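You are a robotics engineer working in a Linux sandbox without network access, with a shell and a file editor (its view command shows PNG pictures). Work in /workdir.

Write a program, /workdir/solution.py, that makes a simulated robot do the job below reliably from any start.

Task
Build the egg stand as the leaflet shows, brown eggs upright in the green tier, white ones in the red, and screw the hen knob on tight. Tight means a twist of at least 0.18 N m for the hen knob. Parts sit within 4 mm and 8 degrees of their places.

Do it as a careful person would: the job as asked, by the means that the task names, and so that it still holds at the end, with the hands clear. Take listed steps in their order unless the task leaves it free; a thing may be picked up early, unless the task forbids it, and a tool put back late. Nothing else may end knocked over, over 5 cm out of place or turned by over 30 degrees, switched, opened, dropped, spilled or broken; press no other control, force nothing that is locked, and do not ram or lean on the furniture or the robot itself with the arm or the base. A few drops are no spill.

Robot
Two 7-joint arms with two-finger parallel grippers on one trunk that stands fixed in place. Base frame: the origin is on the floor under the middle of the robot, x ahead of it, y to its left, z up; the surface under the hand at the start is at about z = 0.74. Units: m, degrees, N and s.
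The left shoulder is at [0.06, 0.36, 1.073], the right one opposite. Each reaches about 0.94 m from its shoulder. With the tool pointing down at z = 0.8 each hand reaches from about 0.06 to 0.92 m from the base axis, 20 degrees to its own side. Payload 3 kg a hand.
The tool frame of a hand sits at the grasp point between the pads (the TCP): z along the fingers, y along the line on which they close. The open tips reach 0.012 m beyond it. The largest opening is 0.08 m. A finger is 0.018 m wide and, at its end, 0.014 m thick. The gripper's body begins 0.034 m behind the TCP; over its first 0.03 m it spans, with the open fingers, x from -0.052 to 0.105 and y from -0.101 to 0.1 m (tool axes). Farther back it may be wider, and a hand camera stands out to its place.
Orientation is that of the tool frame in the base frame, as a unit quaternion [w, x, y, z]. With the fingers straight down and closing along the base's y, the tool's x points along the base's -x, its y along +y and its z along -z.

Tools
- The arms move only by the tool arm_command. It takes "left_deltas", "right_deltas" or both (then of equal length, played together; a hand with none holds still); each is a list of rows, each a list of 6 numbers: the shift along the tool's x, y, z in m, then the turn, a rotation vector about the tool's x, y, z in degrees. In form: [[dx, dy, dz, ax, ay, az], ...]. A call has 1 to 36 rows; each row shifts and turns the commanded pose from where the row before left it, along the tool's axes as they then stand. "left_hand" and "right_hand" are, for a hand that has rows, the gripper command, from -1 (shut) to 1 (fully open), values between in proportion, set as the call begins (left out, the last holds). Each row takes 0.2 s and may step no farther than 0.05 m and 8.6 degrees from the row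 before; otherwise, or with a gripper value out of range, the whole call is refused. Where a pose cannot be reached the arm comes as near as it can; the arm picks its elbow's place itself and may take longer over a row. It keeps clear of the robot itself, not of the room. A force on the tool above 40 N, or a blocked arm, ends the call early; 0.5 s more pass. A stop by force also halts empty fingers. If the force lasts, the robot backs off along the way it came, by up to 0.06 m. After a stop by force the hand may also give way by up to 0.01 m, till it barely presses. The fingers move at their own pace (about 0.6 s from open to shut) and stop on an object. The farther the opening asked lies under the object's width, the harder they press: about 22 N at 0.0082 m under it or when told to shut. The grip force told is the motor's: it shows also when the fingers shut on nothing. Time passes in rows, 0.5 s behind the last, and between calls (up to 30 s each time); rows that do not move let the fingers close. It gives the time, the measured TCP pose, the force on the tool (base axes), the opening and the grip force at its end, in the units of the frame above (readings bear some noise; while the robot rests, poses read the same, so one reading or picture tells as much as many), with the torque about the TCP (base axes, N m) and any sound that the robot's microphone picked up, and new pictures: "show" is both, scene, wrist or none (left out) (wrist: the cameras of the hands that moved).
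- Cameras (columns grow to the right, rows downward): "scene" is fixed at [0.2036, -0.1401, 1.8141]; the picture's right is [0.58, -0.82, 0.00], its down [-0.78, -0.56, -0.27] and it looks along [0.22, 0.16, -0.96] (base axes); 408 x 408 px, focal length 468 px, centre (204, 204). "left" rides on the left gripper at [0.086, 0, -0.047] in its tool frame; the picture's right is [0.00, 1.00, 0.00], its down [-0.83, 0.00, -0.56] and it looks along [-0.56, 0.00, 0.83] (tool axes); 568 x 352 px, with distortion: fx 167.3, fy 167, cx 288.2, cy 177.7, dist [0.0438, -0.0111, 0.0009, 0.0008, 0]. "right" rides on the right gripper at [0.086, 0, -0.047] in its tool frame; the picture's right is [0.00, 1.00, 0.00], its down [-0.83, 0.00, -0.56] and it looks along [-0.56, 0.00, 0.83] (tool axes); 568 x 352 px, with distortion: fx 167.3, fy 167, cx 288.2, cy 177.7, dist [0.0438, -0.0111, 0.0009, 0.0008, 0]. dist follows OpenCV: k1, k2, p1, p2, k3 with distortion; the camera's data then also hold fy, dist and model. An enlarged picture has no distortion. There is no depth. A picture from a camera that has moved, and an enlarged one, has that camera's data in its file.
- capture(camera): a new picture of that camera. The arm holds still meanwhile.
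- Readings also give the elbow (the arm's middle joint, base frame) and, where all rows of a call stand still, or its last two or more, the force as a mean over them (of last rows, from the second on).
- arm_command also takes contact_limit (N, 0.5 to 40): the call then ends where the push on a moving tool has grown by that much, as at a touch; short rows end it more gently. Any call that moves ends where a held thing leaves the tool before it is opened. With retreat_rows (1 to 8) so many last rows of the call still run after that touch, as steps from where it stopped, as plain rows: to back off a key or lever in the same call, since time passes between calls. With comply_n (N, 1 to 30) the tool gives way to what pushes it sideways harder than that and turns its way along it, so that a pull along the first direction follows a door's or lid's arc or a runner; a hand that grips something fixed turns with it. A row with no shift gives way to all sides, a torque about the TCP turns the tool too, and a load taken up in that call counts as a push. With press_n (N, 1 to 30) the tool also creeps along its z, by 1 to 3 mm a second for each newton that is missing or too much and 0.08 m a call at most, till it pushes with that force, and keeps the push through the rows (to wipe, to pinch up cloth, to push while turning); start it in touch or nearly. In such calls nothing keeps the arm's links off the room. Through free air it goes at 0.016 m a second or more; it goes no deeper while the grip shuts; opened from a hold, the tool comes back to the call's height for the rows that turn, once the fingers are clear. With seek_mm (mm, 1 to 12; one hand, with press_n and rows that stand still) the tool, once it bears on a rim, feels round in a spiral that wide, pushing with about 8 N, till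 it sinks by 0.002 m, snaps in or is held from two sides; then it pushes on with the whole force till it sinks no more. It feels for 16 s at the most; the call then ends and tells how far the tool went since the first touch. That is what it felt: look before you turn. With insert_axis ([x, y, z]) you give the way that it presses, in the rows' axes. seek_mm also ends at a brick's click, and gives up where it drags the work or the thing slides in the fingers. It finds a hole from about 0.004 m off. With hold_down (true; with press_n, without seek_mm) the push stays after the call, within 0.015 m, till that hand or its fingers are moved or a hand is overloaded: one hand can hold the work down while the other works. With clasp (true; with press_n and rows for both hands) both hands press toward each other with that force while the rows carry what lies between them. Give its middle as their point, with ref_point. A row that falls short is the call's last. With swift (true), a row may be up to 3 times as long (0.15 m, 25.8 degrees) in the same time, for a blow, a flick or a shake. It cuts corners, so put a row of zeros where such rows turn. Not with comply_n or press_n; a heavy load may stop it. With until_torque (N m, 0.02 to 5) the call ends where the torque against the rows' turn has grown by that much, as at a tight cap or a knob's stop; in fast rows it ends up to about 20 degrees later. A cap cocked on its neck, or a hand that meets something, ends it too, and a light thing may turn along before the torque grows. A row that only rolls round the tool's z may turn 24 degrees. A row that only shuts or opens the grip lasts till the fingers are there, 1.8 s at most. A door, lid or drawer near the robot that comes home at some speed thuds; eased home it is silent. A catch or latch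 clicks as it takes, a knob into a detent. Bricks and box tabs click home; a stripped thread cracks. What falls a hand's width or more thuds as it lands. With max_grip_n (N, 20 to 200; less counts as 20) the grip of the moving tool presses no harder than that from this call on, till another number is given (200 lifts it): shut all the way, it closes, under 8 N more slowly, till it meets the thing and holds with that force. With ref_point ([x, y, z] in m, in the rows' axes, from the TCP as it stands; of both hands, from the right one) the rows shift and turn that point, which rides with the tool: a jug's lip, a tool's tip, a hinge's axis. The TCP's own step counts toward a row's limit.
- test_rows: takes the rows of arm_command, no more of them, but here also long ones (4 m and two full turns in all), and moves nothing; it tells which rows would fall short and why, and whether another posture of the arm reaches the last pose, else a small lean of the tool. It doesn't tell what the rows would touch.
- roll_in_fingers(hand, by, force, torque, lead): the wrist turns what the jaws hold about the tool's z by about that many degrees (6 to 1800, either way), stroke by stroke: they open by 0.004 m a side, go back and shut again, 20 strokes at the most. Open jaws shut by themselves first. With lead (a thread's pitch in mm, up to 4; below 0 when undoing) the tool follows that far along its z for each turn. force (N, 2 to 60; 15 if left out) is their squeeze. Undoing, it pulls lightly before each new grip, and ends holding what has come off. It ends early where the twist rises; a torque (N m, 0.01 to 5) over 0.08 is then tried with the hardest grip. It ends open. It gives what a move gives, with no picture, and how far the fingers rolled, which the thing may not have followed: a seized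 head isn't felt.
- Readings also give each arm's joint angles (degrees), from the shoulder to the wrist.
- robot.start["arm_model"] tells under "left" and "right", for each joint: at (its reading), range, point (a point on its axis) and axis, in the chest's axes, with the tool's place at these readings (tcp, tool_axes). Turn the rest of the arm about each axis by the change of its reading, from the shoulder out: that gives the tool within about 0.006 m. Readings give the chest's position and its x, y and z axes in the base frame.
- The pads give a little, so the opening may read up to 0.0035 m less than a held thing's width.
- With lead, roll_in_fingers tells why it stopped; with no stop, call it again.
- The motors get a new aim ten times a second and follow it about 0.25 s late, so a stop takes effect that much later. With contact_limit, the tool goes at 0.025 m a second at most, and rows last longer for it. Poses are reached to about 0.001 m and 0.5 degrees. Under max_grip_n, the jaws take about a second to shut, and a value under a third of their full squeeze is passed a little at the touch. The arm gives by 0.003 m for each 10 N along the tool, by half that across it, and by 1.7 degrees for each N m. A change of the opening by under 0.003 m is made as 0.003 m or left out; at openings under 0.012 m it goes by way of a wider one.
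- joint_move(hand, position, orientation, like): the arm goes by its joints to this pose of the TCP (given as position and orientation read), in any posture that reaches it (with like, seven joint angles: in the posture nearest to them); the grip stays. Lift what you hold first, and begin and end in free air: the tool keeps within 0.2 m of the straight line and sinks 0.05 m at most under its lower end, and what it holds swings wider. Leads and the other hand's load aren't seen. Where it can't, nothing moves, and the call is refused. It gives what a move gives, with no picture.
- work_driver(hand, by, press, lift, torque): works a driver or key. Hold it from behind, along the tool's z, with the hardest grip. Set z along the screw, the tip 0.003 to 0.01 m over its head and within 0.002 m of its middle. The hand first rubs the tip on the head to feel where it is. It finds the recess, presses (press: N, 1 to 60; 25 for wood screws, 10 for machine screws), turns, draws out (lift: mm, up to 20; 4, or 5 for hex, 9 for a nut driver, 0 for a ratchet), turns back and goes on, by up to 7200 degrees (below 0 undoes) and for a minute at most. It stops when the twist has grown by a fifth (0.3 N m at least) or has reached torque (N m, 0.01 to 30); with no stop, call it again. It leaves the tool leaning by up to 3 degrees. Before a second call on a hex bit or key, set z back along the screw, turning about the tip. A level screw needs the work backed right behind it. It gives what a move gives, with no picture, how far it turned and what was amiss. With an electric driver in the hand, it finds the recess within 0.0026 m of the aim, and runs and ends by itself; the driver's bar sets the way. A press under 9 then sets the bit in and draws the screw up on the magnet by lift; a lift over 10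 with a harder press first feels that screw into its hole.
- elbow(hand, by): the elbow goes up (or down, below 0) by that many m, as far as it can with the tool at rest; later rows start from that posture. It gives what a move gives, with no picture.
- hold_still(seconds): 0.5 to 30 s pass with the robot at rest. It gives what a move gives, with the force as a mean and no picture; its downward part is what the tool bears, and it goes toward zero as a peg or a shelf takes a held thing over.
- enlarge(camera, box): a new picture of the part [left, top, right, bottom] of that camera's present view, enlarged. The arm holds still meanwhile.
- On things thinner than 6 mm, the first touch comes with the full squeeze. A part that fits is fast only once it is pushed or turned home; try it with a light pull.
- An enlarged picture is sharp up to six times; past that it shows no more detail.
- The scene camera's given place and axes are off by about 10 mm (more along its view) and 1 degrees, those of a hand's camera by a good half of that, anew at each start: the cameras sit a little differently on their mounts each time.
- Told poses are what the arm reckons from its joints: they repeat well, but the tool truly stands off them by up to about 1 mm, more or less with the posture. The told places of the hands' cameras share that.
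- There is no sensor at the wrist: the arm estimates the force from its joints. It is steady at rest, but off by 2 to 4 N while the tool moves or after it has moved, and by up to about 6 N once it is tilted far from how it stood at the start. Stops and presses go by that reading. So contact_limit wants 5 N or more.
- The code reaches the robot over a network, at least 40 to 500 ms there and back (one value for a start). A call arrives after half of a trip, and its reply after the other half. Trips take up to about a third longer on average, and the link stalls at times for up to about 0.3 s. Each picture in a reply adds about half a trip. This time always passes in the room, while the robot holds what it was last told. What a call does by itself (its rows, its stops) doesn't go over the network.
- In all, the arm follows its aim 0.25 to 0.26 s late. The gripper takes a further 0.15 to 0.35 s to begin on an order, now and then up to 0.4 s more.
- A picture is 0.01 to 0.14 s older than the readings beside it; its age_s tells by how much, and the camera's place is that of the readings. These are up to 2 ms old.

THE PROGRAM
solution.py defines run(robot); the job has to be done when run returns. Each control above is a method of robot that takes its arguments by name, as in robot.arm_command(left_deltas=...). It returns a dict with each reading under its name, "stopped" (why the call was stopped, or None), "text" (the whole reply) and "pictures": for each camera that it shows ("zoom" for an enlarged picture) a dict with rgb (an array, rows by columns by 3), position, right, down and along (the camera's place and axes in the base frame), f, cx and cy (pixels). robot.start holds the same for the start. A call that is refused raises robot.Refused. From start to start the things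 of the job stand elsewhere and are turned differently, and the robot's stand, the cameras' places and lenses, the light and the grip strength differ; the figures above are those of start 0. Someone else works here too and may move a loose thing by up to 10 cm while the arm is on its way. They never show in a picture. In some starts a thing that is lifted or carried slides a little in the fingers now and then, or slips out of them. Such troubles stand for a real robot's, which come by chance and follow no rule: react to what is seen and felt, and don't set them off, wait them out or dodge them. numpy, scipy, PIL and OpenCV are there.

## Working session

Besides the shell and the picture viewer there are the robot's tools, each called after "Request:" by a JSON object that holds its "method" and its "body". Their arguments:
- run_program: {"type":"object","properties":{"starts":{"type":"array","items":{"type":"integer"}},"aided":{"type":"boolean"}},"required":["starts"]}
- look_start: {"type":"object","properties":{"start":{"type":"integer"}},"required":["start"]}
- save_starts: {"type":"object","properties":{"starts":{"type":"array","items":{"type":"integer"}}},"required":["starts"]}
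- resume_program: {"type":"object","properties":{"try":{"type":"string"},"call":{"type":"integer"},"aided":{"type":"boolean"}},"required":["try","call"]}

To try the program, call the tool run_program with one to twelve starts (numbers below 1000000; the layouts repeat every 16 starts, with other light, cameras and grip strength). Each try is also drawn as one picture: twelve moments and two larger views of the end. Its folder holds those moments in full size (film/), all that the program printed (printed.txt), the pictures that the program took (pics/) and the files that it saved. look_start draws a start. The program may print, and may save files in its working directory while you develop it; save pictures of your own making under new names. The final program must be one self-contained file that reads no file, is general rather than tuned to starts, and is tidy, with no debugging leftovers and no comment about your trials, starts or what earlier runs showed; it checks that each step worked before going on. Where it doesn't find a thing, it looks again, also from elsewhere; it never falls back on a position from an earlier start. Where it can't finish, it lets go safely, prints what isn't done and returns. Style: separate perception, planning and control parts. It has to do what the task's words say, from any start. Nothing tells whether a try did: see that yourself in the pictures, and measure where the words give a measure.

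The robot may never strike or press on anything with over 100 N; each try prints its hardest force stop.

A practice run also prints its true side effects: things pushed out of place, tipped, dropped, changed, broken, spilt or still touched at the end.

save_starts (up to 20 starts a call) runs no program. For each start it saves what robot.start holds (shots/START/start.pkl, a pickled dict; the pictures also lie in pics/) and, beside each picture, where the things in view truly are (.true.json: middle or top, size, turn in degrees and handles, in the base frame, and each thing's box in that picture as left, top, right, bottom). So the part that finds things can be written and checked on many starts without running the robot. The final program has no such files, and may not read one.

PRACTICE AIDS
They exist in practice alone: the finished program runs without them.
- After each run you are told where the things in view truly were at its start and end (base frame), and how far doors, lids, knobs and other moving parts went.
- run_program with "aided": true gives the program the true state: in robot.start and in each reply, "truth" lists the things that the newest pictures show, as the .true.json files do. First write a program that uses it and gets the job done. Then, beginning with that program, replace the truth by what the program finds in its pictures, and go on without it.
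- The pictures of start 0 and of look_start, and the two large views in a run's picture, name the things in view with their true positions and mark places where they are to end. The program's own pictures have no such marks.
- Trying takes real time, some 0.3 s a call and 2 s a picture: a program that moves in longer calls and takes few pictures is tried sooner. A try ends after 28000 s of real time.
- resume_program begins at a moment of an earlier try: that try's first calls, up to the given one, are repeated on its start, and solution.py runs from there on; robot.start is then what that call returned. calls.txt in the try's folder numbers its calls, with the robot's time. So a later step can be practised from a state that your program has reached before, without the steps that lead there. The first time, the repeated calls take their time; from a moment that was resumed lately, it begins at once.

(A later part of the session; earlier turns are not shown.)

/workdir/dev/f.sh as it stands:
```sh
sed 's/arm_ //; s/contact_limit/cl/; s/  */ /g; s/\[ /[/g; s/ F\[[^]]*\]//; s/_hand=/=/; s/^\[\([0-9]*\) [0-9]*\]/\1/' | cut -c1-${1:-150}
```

```bash
cd /workdir && cat src/25_finding.py
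```

```text
# ======================================================================================
# Perception: finding the things and keeping track of them
# ======================================================================================

TABLE = 0.74
LIKELY, SURE, CLEAR = 0.55, 0.65, 0.72  # Scores from which a part is kept in mind, is believed, and needs no rival.


def leaning(tilts, yaws, rolls=(0,)):
    return [about("z", yaw) @ about("y", lean) @ about("z", roll) for lean, yaw, roll in product(tilts, yaws, rolls)]


COLLAR_RESTS = [np.eye(3), *leaning([35, 60], range(0, 360, 45)), *leaning([90], range(0, 180, 20))]
RESTS = {SHORT_COLLAR: COLLAR_RESTS, LONG_COLLAR: COLLAR_RESTS,
         EGG: [np.eye(3), *leaning([45], range(0, 360, 60)), *leaning([90], range(0, 360, 40))],
         HEN: [*leaning([0], range(0, 360, 30)), *leaning([90], range(0, 360, 20), (90, 270)),
               *leaning([90], range(0, 360, 30), (0, 45, 135, 180, 225, 315))]}
STEPS = np.arange(-15, 16, 3) * MM
ACROSS = np.array(list(product(STEPS, STEPS, [0])))
SHAPES_OF_COLOUR = {"white": (EGG, HEN), "brown": (EGG, SHORT_COLLAR, LONG_COLLAR)}


class Floorplan:
    """A grid over a part of the table."""
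    STEP = 4 * MM

    def __init__(self, low=(0.16, -0.56), high=(1.14, 0.86)):
        self.x, self.y = np.meshgrid(*(np.arange(a, b, self.STEP) for a, b in zip(low, high)), indexing="ij")

    @classmethod
    def round(cls, point, radius):
        return cls(point[:2] - radius, point[:2] + radius)

    def at(self, z):
        return np.dstack([self.x, self.y, np.full(self.x.shape, z)])

    def locate(self, shape, evidence, z, yaws, allowed=True):
        """The level pose in which the shape's footprint stands out most from the evidence round it."""
        best, size = (-np.inf, None), 2 * int(shape.radius / self.STEP) + 15
        for yaw in yaws:
            footprint = np.zeros((size, size), np.uint8)
            cells = np.round((shape.points @ about("z", yaw).T)[:, :2] / self.STEP).astype(int) + size // 2
            footprint[cells[:, 0], cells[:, 1]] = 1
            footprint = cv2.morphologyEx(footprint, cv2.MORPH_CLOSE, np.ones((3, 3)))
            border = cv2.dilate(footprint, np.ones((11, 11))) - footprint
            contrast = allowed * cv2.filter2D(evidence, -1, footprint / footprint.sum() - border / border.sum(),
                                              borderType=cv2.BORDER_CONSTANT)
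            cell = np.unravel_index(np.argmax(contrast), contrast.shape)
            if contrast[cell] > best[0]:
                best = contrast[cell], make_pose((self.x[cell], self.y[cell], z), about("z", yaw))
        return best[1]

    def peaks(self, evidence, z, least):
        evidence = cv2.GaussianBlur(evidence, (0, 0), 6 * MM / self.STEP, borderType=cv2.BORDER_CONSTANT)
        cells = (evidence >= ndimage.maximum_filter(evidence, 7)) & (evidence > least)
        return list(zip(evidence[cells], self.at(z)[cells]))


def edge_support(things, shifts, views):
    """For each shift of the things, how many edges of the right direction lie near their outlines."""
    total, count = np.zeros(len(shifts)), 10
    for view, thing in product(views, things):
        points, ways = view.outline(thing, things, count=50)
        if len(points) > 5:
            points = apply(thing.pose, points)
            x, y = view.across(points, ways @ thing.pose[:3, :3].T).T
            slide = view.project(thing.middle + shifts) - view.project(thing.middle)
            grain = view.sample(view.grain, view.project(points) + slide[:, None])
            total += grain.reshape(len(shifts), -1) @ np.column_stack([x * x - y * y, 2 * x * y]).ravel()
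            count += len(points)
    return total / count


def best_fit(guesses, views, others, reaches=(4, 3, 2, 1), freedom=FREE, axes=np.eye(3), by_colour=False):
    """Fits each guess at a thing and returns the one that the pictures bear out best."""
    for thing in guesses:
        fit([thing], views, others, reaches, [freedom], axes=axes)
        thing.score = agreement([thing], views, others) * (colour_agreement(thing, views, others) if by_colour else 1)
    return max(guesses, key=lambda thing: thing.score)


def upside_down(thing):
    flip = make_pose(thing.shape.middle, about("y", 180)) @ make_pose(-thing.shape.middle)
    return thing.moved(thing.pose @ flip)


def clashes(thing, other):
    """Whether two parts claim the same room."""
    return np.linalg.norm(thing.middle - other.middle) < 0.85 * (CORE[thing.shape] + CORE[other.shape])


class Scene:
    """What is known of the table: board, leaflet, foot, the parts on the stand and the loose ones."""

    def __init__(self, views, cameras):
        self.seats = leaflet_order()
        self.loose, self.cameras = [], cameras
        plan, top = Floorplan(), TABLE + BOARD_SIZE[2] * MM
        self.board = self.find_board(plan, top, views)
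        near = (np.abs(self.on_board(plan.at(top)))[..., :2] < (0.24, 0.47)).all(2)
        self.foot = Thing(FOOT, plan.locate(FOOT, share_of_colour("dark", plan.at(top), views), top, [0], near), "dark")
        fit([self.board, self.foot], views, (), (25, 18, 12, 8, 5), [LEVEL] * 2, self.cameras, 200)
        for view in views:
            view.camera.doubt = 1.5 * MM
            view.place()
        along = [self.board.moved(self.board.pose @ make_pose((0, shift * MM, 0))) for shift in range(-120, 121, 15)]
        self.board = best_fit(along, views, [self.foot], (10, 6, 3), SLIDING)
        self.loose = [self.locate_tier(shape, plan, views) for shape in TIERS]
        self.calibrate(views, (6, 4, 3, 2))
        self.leaflet = self.find_leaflet(plan, views)
        self.clutter = self.find_clutter(plan, views)

    # ---- the board and what stands round it

    def find_board(self, plan, top, views):
        def warmth(camera, points, percentile=50):
            tones = [view.tones(points) for view in views if view.camera is camera]
            return np.percentile(np.concatenate([value[seen] for value, _, seen in tones]), percentile)

        for camera in self.cameras:
            camera.table_warmth = warmth(camera, plan.at(TABLE), 80)
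            camera.board_warmth = camera.table_warmth - 0.12
        cream, white = (share_of_colour(colour, plan.at(top), views) for colour in ("cream", "white"))
        pose = plan.locate(BOARD, cream + 0.5 * white, top, range(-24, 25, 3))
        near = np.linalg.norm(plan.at(top) - pose[:3, 3], axis=2) < 0.15
        pose = plan.locate(BOARD, cream + white, top, heading(pose) + np.arange(-3, 4), near)
        beside = np.concatenate([Floorplan((-0.14, y), (0.2, y + 0.06)).at(TABLE - top) for y in (-0.47, 0.41)], 1)
        for camera in self.cameras:
            camera.board_warmth = warmth(camera, apply(pose, Floorplan((-0.14, -0.15), (0.14, 0.37)).at(0)))
            camera.table_warmth = max(warmth(camera, apply(pose, beside)), camera.board_warmth + 0.08)
        return Thing(BOARD, pose)

    def find_leaflet(self, plan, views):
        behind = (np.abs(self.on_board(plan.at(TABLE)) - (0.35, 0, 0))[..., :2] < (0.11, 0.3)).all(2)
        white = share_of_colour("white", plan.at(TABLE), views)
        leaflet = Thing(LEAFLET, plan.locate(LEAFLET_HEM, white, TABLE, range(-24, 25, 3), behind))
        fit([leaflet], views, [self.foot], (20, 12, 8, 5), [SLIDING], count=200)
        return leaflet

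    def find_clutter(self, plan, views):
        """Points a hand's width over whatever covers the table beside the board."""
        ground, local = plan.at(TABLE), self.on_board(plan.at(TABLE))
        seen = sum(view.tones(ground)[2] for view in views) >= 2
        covered = seen & (share_of_colour("bare", ground, views) < 0.15)
        covered = ndimage.binary_opening(covered, np.ones((15, 15)))
        covered &= (np.abs(local[..., 1]) > 0.42) & (local[..., 0] > -0.12)
        rim = covered & ~ndimage.binary_erosion(covered)
        return np.concatenate([plan.at(TABLE + rise)[rim] for rise in np.arange(0.01, 0.08, 0.01)]
                              + [plan.at(TABLE + 0.08)[::2, ::2][covered[::2, ::2]]])

    def calibrate(self, views, reaches):
        """Fits the cameras' mounts together with the large things."""
        things = [self.board, self.foot, *(thing for thing in self.loose if thing.shape in TIERS)]
        fit(things, views, [thing for thing in self.loose if thing not in things], reaches,
            [LEVEL] * len(things), self.cameras, 200)

    def on_board(self, points):
        return apply(invert(self.board.pose), points)

    @cached_property
    def board_heights(self):
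        """Height over the board's top on a millimetre grid, and the grid's middle."""
        x, y = np.abs(np.meshgrid(np.arange(-170, 171), np.arange(-400, 401), indexing="ij"))
        height = np.where((x < BOARD_SIZE[0] / 2) & (y < BOARD_SIZE[1] / 2), 0, -BOARD_SIZE[2])
        for tray_x, tray_y in TRAYS:
            x, y = np.abs(np.meshgrid(np.arange(-170, 171) - tray_x, np.arange(-400, 401) - tray_y, indexing="ij"))
            solid = (x < TRAY_SIZE[0] / 2) & (y < TRAY_SIZE[1] / 2) & (np.hypot(x, y - HOLE_OFFSET) > HOLE_RADIUS)
            height[solid] = TRAY_SIZE[2]
        return height * MM, np.array([170, 400])

    def ground(self, points):
        """Height of the table, the board, a tray or the wall at the points."""
        height, middle = self.board_heights
        local = (points[..., :2] - self.board.pose[:2, 3]) @ self.board.pose[:2, :2]
        cells = np.clip(np.round(local / MM).astype(int) + middle, 0, 2 * middle)
        return self.board.pose[2, 3] + height[cells[..., 0], cells[..., 1]] + (local[..., 1] > WALL)

    # ---- what is where

    @property
    def stack(self):
        return [seat.thing for seat in self.seats if seat.thing]

    def things(self, without=None):
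        known = (self.board, self.leaflet, self.foot, *self.stack, *self.loose)
        return [thing for thing in known if thing is not without]

    def around(self, point, without=None):
        return [thing for thing in self.things(without)
                if np.linalg.norm(thing.middle - point) < 0.15 + thing.shape.radius]

    def seated(self, seat):
        """A part as it would sit in its seat."""
        twist = heading(invert(self.foot.pose) @ seat.tier.thing.pose) if seat.tier and seat.tier.thing else 0
        return Thing(seat.shape, self.foot.pose @ make_pose(rotation=about("z", twist)) @ seat.pose, seat.colour)

    def like(self, model):
        return [thing for thing in self.loose if (thing.shape, thing.colour) == (model.shape, model.colour)]

    def lacking(self, model):
        """How many parts of this kind are neither on the stand nor known to lie loose."""
        empty = [seat for seat in self.seats
                 if (seat.shape, seat.colour) == (model.shape, model.colour) and not seat.thing]
        return len(empty) - len(self.like(model))

    def from_post(self, point):
        return np.linalg.norm((point - self.foot.pose[:3, 3])[..., :2], axis=-1)

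    # ---- the loose parts

    def locate_tier(self, shape, plan, views):
        top = self.board.pose[2, 3]
        evidence = share_of_colour(TIERS[shape], plan.at(top + 4 * MM), views)
        return Thing(shape, plan.locate(shape, evidence, top, range(0, 90, 6)), TIERS[shape])

    def guesses(self, shape, colour, spot, views, resting=True):
        """Poses of a part near a spot: upright, and the three likeliest others. If resting, it bears on the ground."""
        found = []
        for rotation in RESTS[shape]:
            thing = Thing(shape, make_pose(spot - rotation @ shape.middle, rotation), colour)
            if resting:
                points = apply(thing.pose, shape.corners[::3]) + ACROSS[:, None]
                rest = (self.ground(points) - points[..., 2]).max(1)
                shifts = np.concatenate([ACROSS + np.outer(rest + rise * MM, UP) for rise in (-3, 0, 4)])
            else:
                shifts = np.concatenate([ACROSS + UP * rise for rise in STEPS])
            support = edge_support([thing], shifts, views)
            thing.pose, thing.score = shifted(thing.pose, shifts[np.argmax(support)]), support.max()
            found.append(thing)
        return found[:1] + sorted(found[1:], key=lambda thing: -thing.score)[:3]

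    def identify(self, spot, colour, views):
        """The part of this colour, and its pose, that best explain the pictures at a spot. Half seen is not sure."""
        views = sorted((view for view in views if view.sees(spot)), key=lambda view: -view.scale(spot))[:5]
        best = None
        for shape in SHAPES_OF_COLOUR[colour]:
            thing = best_fit(self.guesses(shape, colour, spot, views), views, self.around(spot), by_colour=True)
            if best is None or thing.score > best.score:
                best = thing
            if best.shape is EGG and best.score > CLEAR:
                break
        return best if self.in_sight(best, views) else replace(best, score=min(best.score, (LIKELY + SURE) / 2))

    def refit(self, thing, views):
        """Fits a loose part anew, in doubt also in other poses. A poorer look at the same place keeps the score."""
        guesses, others = [thing.moved(thing.pose)], self.around(thing.middle, thing)
        if thing.shape is EGG and tilt(thing.pose) > 30:
            guesses.append(upside_down(thing))
        best = best_fit(guesses, views, others, by_colour=thing.shape in RESTS)
        if best.score < CLEAR and thing.shape in RESTS:
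            guesses = self.guesses(thing.shape, thing.colour, thing.middle, views)
            rival = best_fit(guesses, views, others, by_colour=True)
            best = rival if rival.score > best.score + 0.03 else best
        stays = best.score > LIKELY and np.linalg.norm(best.middle - thing.middle) < 3 * MM
        thing.pose, thing.score = best.pose, max(best.score, stays * thing.score)
        self.settle(thing)

    def settle(self, thing):
        """Takes out the small errors of a part that must be bearing on the ground."""
        if thing.shape in COLLARS and tilt(thing.pose) > 120:
            thing.pose = upside_down(thing).pose
        base = thing.pose[:3, 3]
        if tilt(thing.pose) < 4 and base[2] < self.ground(base) + 3 * MM:
            level = about("z", heading(thing.pose))
            thing.pose = make_pose(thing.middle - level @ thing.shape.middle, level)
        points = thing.points
        gap = (points[:, 2] - self.ground(points)).min()
        if abs(gap) < 2.5 * MM and np.ptp(self.ground(points)) < MM:
            thing.pose = shifted(thing.pose, -UP * gap)

    def spots(self, plan, views):
        """Places that show a part's colour in most pictures, the likeliest first."""
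        spots = []
        for colour, rise in product(SHAPES_OF_COLOUR, (0.053, 0.035, 0.017)):
            points = plan.at(TABLE + rise)
            local, by_leaflet = self.on_board(points), apply(invert(self.leaflet.pose), points)
            room = points[..., 2] - self.ground(points) > (0.02 if colour == "white" and rise > 0.02 else 0.005)
            room &= (by_leaflet[..., 0] < -0.098 + 0.36 * rise) | (np.abs(by_leaflet[..., 1]) > 0.215)
            room &= (local[..., 0] > -0.2) & (sum(view.sees(points) for view in views) >= 2)
            peaks = plan.peaks(room * share_of_colour(colour, points, views, self.board), TABLE + rise, 0.4)
            spots += [(value + 5 * rise, spot, colour) for value, spot in peaks]
        return [(spot, colour) for _, spot, colour in sorted(spots, key=lambda spot: -spot[0])]

    def in_sight(self, thing, views):
        others = [other for other in self.around(thing.middle) if other is not self.board]
        return sum(view.exposed(thing, others) > 0.65 for view in views) >= 2

    @property
    def missing(self):
        return len(self.seats) - len(self.stack) - sum(thing.score > SURE for thing in self.loose)

    def update(self, views, plan):
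        """Checks the loose parts that the pictures show, and looks for those that are missing."""
        seen = [thing for thing in self.loose if self.in_sight(thing, views)]
        for thing in seen:
            self.refit(thing, views)
        doubtful = [thing for thing in seen if thing.score < SURE]
        self.loose = [thing for thing in self.loose if thing not in doubtful]
        if not self.missing:
            return
        found = list(doubtful)
        for shape, colour in TIERS.items():
            if self.lacking(Thing(shape, None, colour)) > 0:
                tier = self.locate_tier(shape, plan, views)
                found.append(best_fit([tier], views, self.around(tier.middle), (6, 4, 3, 2)))
        for spot, colour in self.spots(plan, views):
            sure = [*self.stack, *(thing for thing in (*self.loose, *found) if thing.score > SURE)]
            if not any(np.linalg.norm((spot - thing.middle)[:2]) < CORE[thing.shape] + 4 * MM for thing in sure):
                found.append(self.identify(spot, colour, views))
        for thing in sorted(found, key=lambda thing: -thing.score):
            if thing.score > LIKELY:
                self.admit(thing, seen)

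    def admit(self, thing, seen):
        """Adds a part in place of less likely ones. One too many stands for a near one out of sight: it was moved."""
        rivals = [other for other in (*self.stack, *self.loose) if clashes(thing, other)]
        if any(other in self.stack or other.score > thing.score for other in rivals):
            return
        self.loose = [other for other in self.loose if other not in rivals]
        if self.lacking(thing) <= 0:
            weaker = [other for other in self.like(thing) if other.score < min(SURE, thing.score)]
            unseen = [other for other in self.like(thing) if other not in seen and thing.score > SURE
                      and np.linalg.norm(other.middle - thing.middle) < 0.13]
            if not weaker and not unseen:
                return
            self.loose.remove(min(weaker, key=lambda other: other.score) if weaker else
                              min(unseen, key=lambda other: np.linalg.norm(other.middle - thing.middle)))
        self.settle(thing)
        self.loose.append(thing)
        seen.append(thing)

    def confirm(self, thing, view):
        """Refines a part's place with a close picture. Returns whether the part still is where it was."""
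        closer = best_fit([thing.moved(thing.pose)], [view], self.around(thing.middle, thing), (3, 2, 1, 1), RESTING)
        if closer.score < 0.45 or np.linalg.norm(closer.middle - thing.middle) > 4 * MM:
            return False
        thing.pose = closer.pose
        self.settle(thing)
        return True

    def find_in_hand(self, load, view):
        """A held part in the tool frame: as it was taken, unless the picture shows clearly that it has slid."""
        def slid(shift, degrees):
            return load.moved(view.tool @ make_pose(shift, about("y", degrees)) @ load.pose)

        axes, others = view.tool[:3, :3], self.around(view.tool[:3, 3])
        best = best_fit([slid(0, 0)], [view], others, (3, 2, 1, 1), IN_HAND, axes)
        if best.score < 0.6:
            swings = (0,) if load.shape is EGG else (-16, -8, 0, 8, 16)
            guesses = [slid(-axes[2] * drop * MM, degrees) for drop, degrees in product((0, 4, 8, 12), swings)]
            wider = best_fit(guesses, [view], others, (4, 3, 2, 1), IN_HAND, axes)
            best = wider if wider.score > best.score + 0.15 else best
        return best.moved(invert(view.tool) @ best.pose) if best.score > 0.45 else load

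    # ---- the stand

    def stand_at(self, pose):
        """The foot and the parts on it as they would be with the foot in a pose."""
        return [thing.moved(pose @ invert(self.foot.pose) @ thing.pose) for thing in (self.foot, *self.stack)]

    def place_foot(self, pose):
        pose = at_height(make_pose(pose[:3, 3], about("z", heading(pose))), self.foot.pose[2, 3])
        for thing in self.stack:
            thing.pose = pose @ invert(self.foot.pose) @ thing.pose
        self.foot.pose = pose

    def fit_stand(self, pose, views, freedom, held=()):
        """Fits the whole stand as one body, from a pose of its foot. Returns the foot, with the score of the whole."""
        others = [thing for thing in (*self.around(pose[:3, 3]), *held) if thing not in (self.foot, *self.stack)]
        parts = self.stand_at(pose)
        fit(parts, views, others, (4, 3, 2, 1), [freedom])
        return replace(parts[0], score=agreement(parts, views, others))

    def follow_stand(self, views, held=()):
        """Refines the stand's place and the twist of its tiers. Returns whether the pictures bear the stand out."""
        foot = self.fit_stand(self.foot.pose, views, SHIFTING, held)
        if foot.score < 0.44 or distance(foot.pose, self.foot.pose) > 4 * MM:
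            return False
        self.place_foot(make_pose(foot.pose[:3, 3], self.foot.pose[:3, :3]))
        for seat in self.seats:
            if seat.thing and seat.shape in TIERS:
                tier = best_fit([seat.thing.moved(seat.thing.pose)], views,
                                [*self.around(seat.thing.middle, seat.thing), *held], freedom=ON_POST)
                if tier.score > 0.6:
                    seat.thing.pose = make_pose(self.seated(seat).pose[:3, 3], tier.pose[:3, :3])
            elif seat.thing and seat.shape is EGG:
                seat.thing.pose = self.seated(seat).pose
        return True

    def find_foot(self, views):
        """Looks for the stand round its last place. Its square post, or the tiers on it, show its heading."""
        last = self.foot.pose
        plan, places, found = Floorplan.round(last[:3, 3], 0.2), [last[:3, 3]], []
        for part in (self.foot, *(thing for thing in self.stack if thing.shape in TIERS)):
            evidence = share_of_colour(part.colour, plan.at(part.pose[2, 3] + 5 * MM), views)
            places.append(plan.locate(part.shape, evidence, last[2, 3], range(0, 90, 10))[:3, 3])
        for yaw in range(-45, 45, 9):
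            poses = [make_pose(place, about("z", heading(last) + yaw)) for place in places]
            support = np.array([edge_support(self.stand_at(pose), ACROSS, views) for pose in poses])
            place, shift = np.unravel_index(np.argmax(support), support.shape)
            found.append(self.fit_stand(shifted(poses[place], ACROSS[shift]), views, SLIDING))
        best = max(found, key=lambda foot: foot.score)
        if best.score > 0.44:
            self.place_foot(best.pose)

    def look_for_seated(self, seat, views):
        """The seat's part, if the pictures show it in the seat or above it."""
        model = self.seated(seat)
        others = self.around(model.middle, seat.thing)
        if seat.shape is EGG:
            expected = seat.thing or model
            thing = best_fit([expected.moved(expected.pose)], views, others, (5, 4, 3, 2, 1, 1))
            if thing.score < SURE:
                guesses = self.guesses(EGG, seat.colour, model.middle + UP * 6 * MM, views, resting=False)
                thing = max(thing, best_fit(guesses, views, others), key=lambda thing: thing.score)
        else:
            shifts = np.outer(np.arange(0, STUD_TOP - seat.pose[2, 3], 2 * MM), UP)
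            guesses = [model.moved(model.pose)]
            for yaw in range(0, 360, 20) if seat.shape is HEN else [0]:
                guess = model.moved(model.pose @ make_pose(rotation=about("z", yaw)))
                support = edge_support([guess], shifts, views)
                guess.pose, guess.score = shifted(guess.pose, shifts[np.argmax(support)]), support.max()
                guesses.append(guess)
            guesses[1:] = sorted(guesses[1:], key=lambda guess: -guess.score)[:3]
            thing = best_fit(guesses, views, others, freedom=ON_POST * (1, 1, 1, 1, 1, 4 if seat.shape is HEN else 1))
        return thing if thing.score > 0.6 else None

    def sits(self, thing, seat):
        """Whether a part is in its seat. The hen counts as soon as it stands on the stud.

        An egg has to stand well within the allowed tilt, but once later steps are done it is not moved without need.
        """
        offset = thing.middle - self.seated(seat).middle
        if seat.shape is HEN:
            return self.from_post(thing.pose[:3, 3]) < 3 * MM and -3 * MM < offset[2] < 11 * MM and tilt(thing.pose) < 8
        if seat.shape is EGG:
            late = any(other.thing and other.shape is not EGG for other in self.seats[self.seats.index(seat):])
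            upright = tilt(thing.pose) < (7 if late else 5.5)
            return upright and np.linalg.norm(offset[:2]) < 3.2 * MM and abs(offset[2]) < 5 * MM
        return np.linalg.norm(offset) < 3.5 * MM

    def fill(self, seat, thing):
        """Notes that a part sits in a seat. Only the hen's own pose is kept, for it is yet to be turned down."""
        seat.thing = thing if seat.shape is HEN else self.seated(seat)
        self.loose = [other for other in self.loose if other is not thing and not clashes(other, seat.thing)]

    def doubts(self, views, served):
        """Of the seat last served and the eggs in sight, those that the pictures do not show to be in order."""
        doubts = []
        for seat in self.seats:
            if seat.thing and (seat is served or seat.shape is EGG and self.in_sight(seat.thing, views)):
                thing = self.look_for_seated(seat, views)
                if not thing or not self.sits(thing, seat):
                    doubts.append(seat)
                elif seat.shape is HEN:
                    self.fill(seat, thing)
        return doubts

    def review(self, seat, views):
        """Settles what is in a seat. What sits badly counts as loose; what the post runs through cannot be gone."""
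        thing = self.look_for_seated(seat, views)
        if thing and self.sits(thing, seat):
            self.fill(seat, thing)
        elif thing and thing.score > SURE:
            seat.thing = None
            self.admit(thing, [])
        elif not thing and seat.thing and seat.shape in (EGG, HEN) and self.in_sight(seat.thing, views):
            seat.thing = None
```

```bash
cd /workdir && grep -n "short_collar" runs/031_start130/log.txt | bash dev/f.sh 220 | head -40;  awk -F'[][ ]' '$2>=578 && $2<=660' runs/031_start130/log.txt | bash dev/f.sh 200 | head -40
```

```text
6:[75 203] missing 0 ['short_collar:b 0.65']
7:[75 203] decide(15s) to_seat r c1.4 w29/45 L8>8 short_collar:b [432.6 322.2 757. ] t0 -> [559.8 190.3 866.4]
8:[83 243] anew(1s) to_seat r c1.4 w29/45 L8>8 short_collar:b [432.8 322.1 757. ] t0 -> [559.8 190.3 866.4] | short_collar:b [433 322 757] t0.0 s0.82 ERR[-0.2 0.1 -1. ] tt0
9:[85 247] confirm True short_collar:b [433 322 757] t0.0 s0.82 ERR[-0.2 -0.1 -1. ] tt0
13:[92 261] in hand shift[-0.1 -0.1 0. ] turn0.0 short_collar:b [560 190 925] t0.3 s0.74 ERR[-0.4 -0.1 -0.9] tt0
19:[102 276] seated? lower short collar True off[-0.1 0.5 -0.3] short_collar:b [560 191 775] t0.2 s0.86 ERR[-0.5 -0.4 -0.9] tt0
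62:[173 396] missing 0 ['short_collar:b 0.65']
318:[700 1630] missing 1 ['short_collar:b 0.64']
319:[700 1630] decide(1s) to_seat r c2.1 w29/45 L25>8 short_collar:b [352. 181.3 753.1] t33 -> [560. 190.3 872.4]
320:[705 1661] anew(1s) to_seat r c2.0 w29/45 L28>0 short_collar:b [351.8 180.6 753.9] t28 -> [560. 190.3 872.4] | short_collar:b [352 181 754] t28.5 s0.80 ERR[-0.2 -0.4 -1.1] tt28
321:[708 1665] confirm True short_collar:b [352 181 754] t28.5 s0.80 ERR[0.1 0.1 -1.1] tt28
325:[715 1681] in hand shift[-0.2 0. 0.1] turn0.1 short_collar:b [560 190 926] t0.1 s0.71 ERR[0.2 -0.6 -1.1] tt0
335:[725 1695] seated? upper short collar True off[0.5 -0.1 -0.5] short_collar:b [560 190 881] t0.3 s0.85 ERR[-1. 0.1 -1.1] tt0
578 seated? upper short collar None
578 reviewed False
578 search
```

```bash
cd /workdir && grep -nE "TROUBLE|RECOVER|ADVANCE" runs/031_start130/log.txt | bash dev/f.sh 220 | head -60; cat dev/replay.py; cat dev/snapto.py
```

```text
4:[34 65] === ADVANCE lower short collar
20:[102 276] === ADVANCE green tier
27:[114 299] !!! TROUBLE INJECTED right after the lift
28:[114 299] === RECOVER
34:[124 313] === ADVANCE green tier
48:[147 356] === ADVANCE brown egg
52:[154 363] !!! TROUBLE the part is not where it was
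53:[154 363] === RECOVER
55:[159 371] === ADVANCE brown egg
57:[163 377] === ADVANCE brown egg
72:[194 450] === ADVANCE brown egg
81:[210 484] !!! TROUBLE INJECTED slide of 25 mm
82:[210 484] === RECOVER
89:[223 505] === ADVANCE brown egg
99:[241 540] === ADVANCE brown egg
109:[261 585] === ADVANCE brown egg
124:[289 634] === ADVANCE brown egg
139:[316 679] === ADVANCE brown egg
148:[333 720] !!! TROUBLE INJECTED over the goal
149:[333 720] === RECOVER
157:[347 748] === ADVANCE brown egg
173:[372 798] === ADVANCE brown egg
190:[396 840] === ADVANCE long collar
208:[420 882] === ADVANCE red tier
223:[443 922] === ADVANCE white egg
237:[470 969] === ADVANCE white egg
253:[494 1005] === ADVANCE white egg
269:[519 1049] === ADVANCE white egg
278:[534 1075] !!! TROUBLE INJECTED over the goal
279:[534 1075] === RECOVER
288:[545 1096] === ADVANCE white egg
305:[569 1135] === ADVANCE upper short collar
307:[569 1135] !!! TROUBLE no upper short collar is found that a hand can take
308:[569 1135] === RECOVER
313:[574 1166] === ADVANCE upper short collar
336:[725 1695] === ADVANCE hen knob
425:[812 1930] === RECOVER
"""python replay.py RUN [stop_call]: replays a recorded run with the present sources (or the run's own with OWN=1)."""
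import sys, pickle, zlib, glob, os
def records(d):
    f = open(d + '/rec.pkl', 'rb')
    pics = iter(sorted((p for p in glob.glob(d + '/pics/*.png') if '/000_' not in p), key=lambda p: int(p.split('/')[-1].split('_')[0])))
    while True:
        try: rec = pickle.loads(zlib.decompress(pickle.load(f)))
        except EOFError: return
        if rec[0] != 'start' and isinstance(rec[2], dict):
            for k, p in (rec[2].get('pictures') or {}).items():
                rec[2]['pictures'][k] = Lazy(p, file=next(pics, None))
        yield rec
class Lazy(dict):
    def __getitem__(self, k):
        import cv2
        return cv2.imread(dict.__getitem__(self, 'file'))[..., ::-1].copy() if k == 'rgb' else dict.__getitem__(self, k)
class End(BaseException): pass
class Fake:
    replay = True
    class Refused(Exception): pass
    def __init__(self, d, stop=1e9):
        self.it = records(d); self.start = next(self.it)[2]; self.n = 0; self.stop = stop
    def __getattr__(self, name):
        def call(**kw):
            self.n += 1
            if self.n > self.stop: raise End
            rec = next(self.it, None)
            if rec is None or rec[0] != name: print('diverged at', self.n, name, rec and rec[0]); raise End
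            if isinstance(rec[2], str): raise self.Refused(rec[2])
            return rec[2]
        return call
def rundir(k): return glob.glob(f'/workdir/runs/{k}*')[0]
def replay(k, stop=1e9, own=True, patch=None):
    d = rundir(k); os.environ['REPLAY_LOG'] = '/tmp/replay.txt'
    G = {'__name__': '__main__'}
    src = open(d + '/solution.py').read() if own else ''.join(open(f).read() for f in sorted(glob.glob('/workdir/src/*.py'))) + open('/workdir/dev/debug.py').read()
    exec(compile(src, 'sol', 'exec'), G)
    init = G['Job'].__init__
    def keep(self, r): G['JOB'] = self; init(self, r)
    G['Job'].__init__ = keep
    if patch: patch(G)
    try: G['run'](Fake(d, stop))
    except End: pass
    return G
import sys; sys.path.insert(0,'/workdir/dev')
import snap, replay
k,stop=sys.argv[1],int(sys.argv[2])
orig=replay.replay
snap.replay=lambda k,patch: orig(k,stop,patch=patch)
snap.snap(k)
```

```bash
cd /workdir && cat src/*.py > solution.py && md5sum solution.py && grep -nE '.{121,}' solution.py; grep -nE "development|pickle|open\(|INJECT|truth" solution.py; python -c "import ast;ast.parse(open('solution.py').read())" && sed -n 1,40p solution.py && diff <(cat dev/solution_029.py) solution.py
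```

```text
d84c9ec35cc98f92a77ada2ed44a944c  solution.py
"""Builds the egg stand: collar, green tier, brown eggs, long collar, red tier, white eggs, collar, hen.

Lengths are in metres. A pose is a 4 x 4 matrix. A part's own frame has its origin in the middle
of its underside and z along its axis.
"""
from contextlib import suppress
from dataclasses import dataclass, replace
from functools import cached_property
from itertools import combinations, cycle, product

import cv2
import numpy as np
from scipy import ndimage
from scipy.spatial.transform import Rotation

MM = 0.001
HANDS = ("left", "right")
UP = np.array([0.0, 0.0, 1.0])


# ======================================================================================
# Geometry
# ======================================================================================

def turn(vector):
    """Rotation matrix of a rotation vector (radians)."""
    return cv2.Rodrigues(np.array(vector, float))[0]


def turn_vector(matrix):
    return Rotation.from_matrix(matrix).as_rotvec()


def about(axis, degrees):
    return turn(np.eye(3)["xyz".index(axis)] * np.radians(degrees))


def make_pose(position=(0, 0, 0), rotation=np.eye(3)):
    pose = np.eye(4)
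    pose[:3, :3], pose[:3, 3] = rotation, position
2076a2077,2082
>     def holds(self):
>         """Whether a part is still between the fingers. If it is gone, the search will begin under the hand."""
>         if self.load and self.arm.opening < 8 * MM:
>             self.load, self.last_seen = None, self.arm.pose[:3, 3]
>         return bool(self.load)
> 
2078c2084
<         """Frees the hand, putting back what it holds, and gets clear."""
---
>         """Frees the hand, setting what it holds down where it was taken, and gets clear."""
2081,2082d2086
<         if self.load and arm.opening < 8 * MM:
<             self.load, self.last_seen = None, arm.pose[:3, 3]
2084,2091c2088,2094
<             try:
<                 self.travel(shifted(self.taken_at, UP * 0.04))
<                 arm.lower(shifted(self.taken_at, -UP * MM), 5, 0.02)
<             finally:
<                 if arm.opening < 8 * MM:
<                     self.load, self.last_seen = None, arm.pose[:3, 3]
<                 elif distance(arm.pose, self.taken_at) < 0.02:
<                     self.let_go(arm.opening + 0.012)
---
>             arm.set_opening(0)
>         if self.holds() and (distance(arm.pose, self.taken_at) > 0.035 or angle_between(arm.pose, self.taken_at) > 3):
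>             self.travel(shifted(self.taken_at, UP * 0.04))
>         if self.holds():
>             arm.lower(shifted(self.taken_at, -UP * MM), 5, 0.02)
>         if self.holds():
>             self.let_go(arm.opening + 0.012)
```

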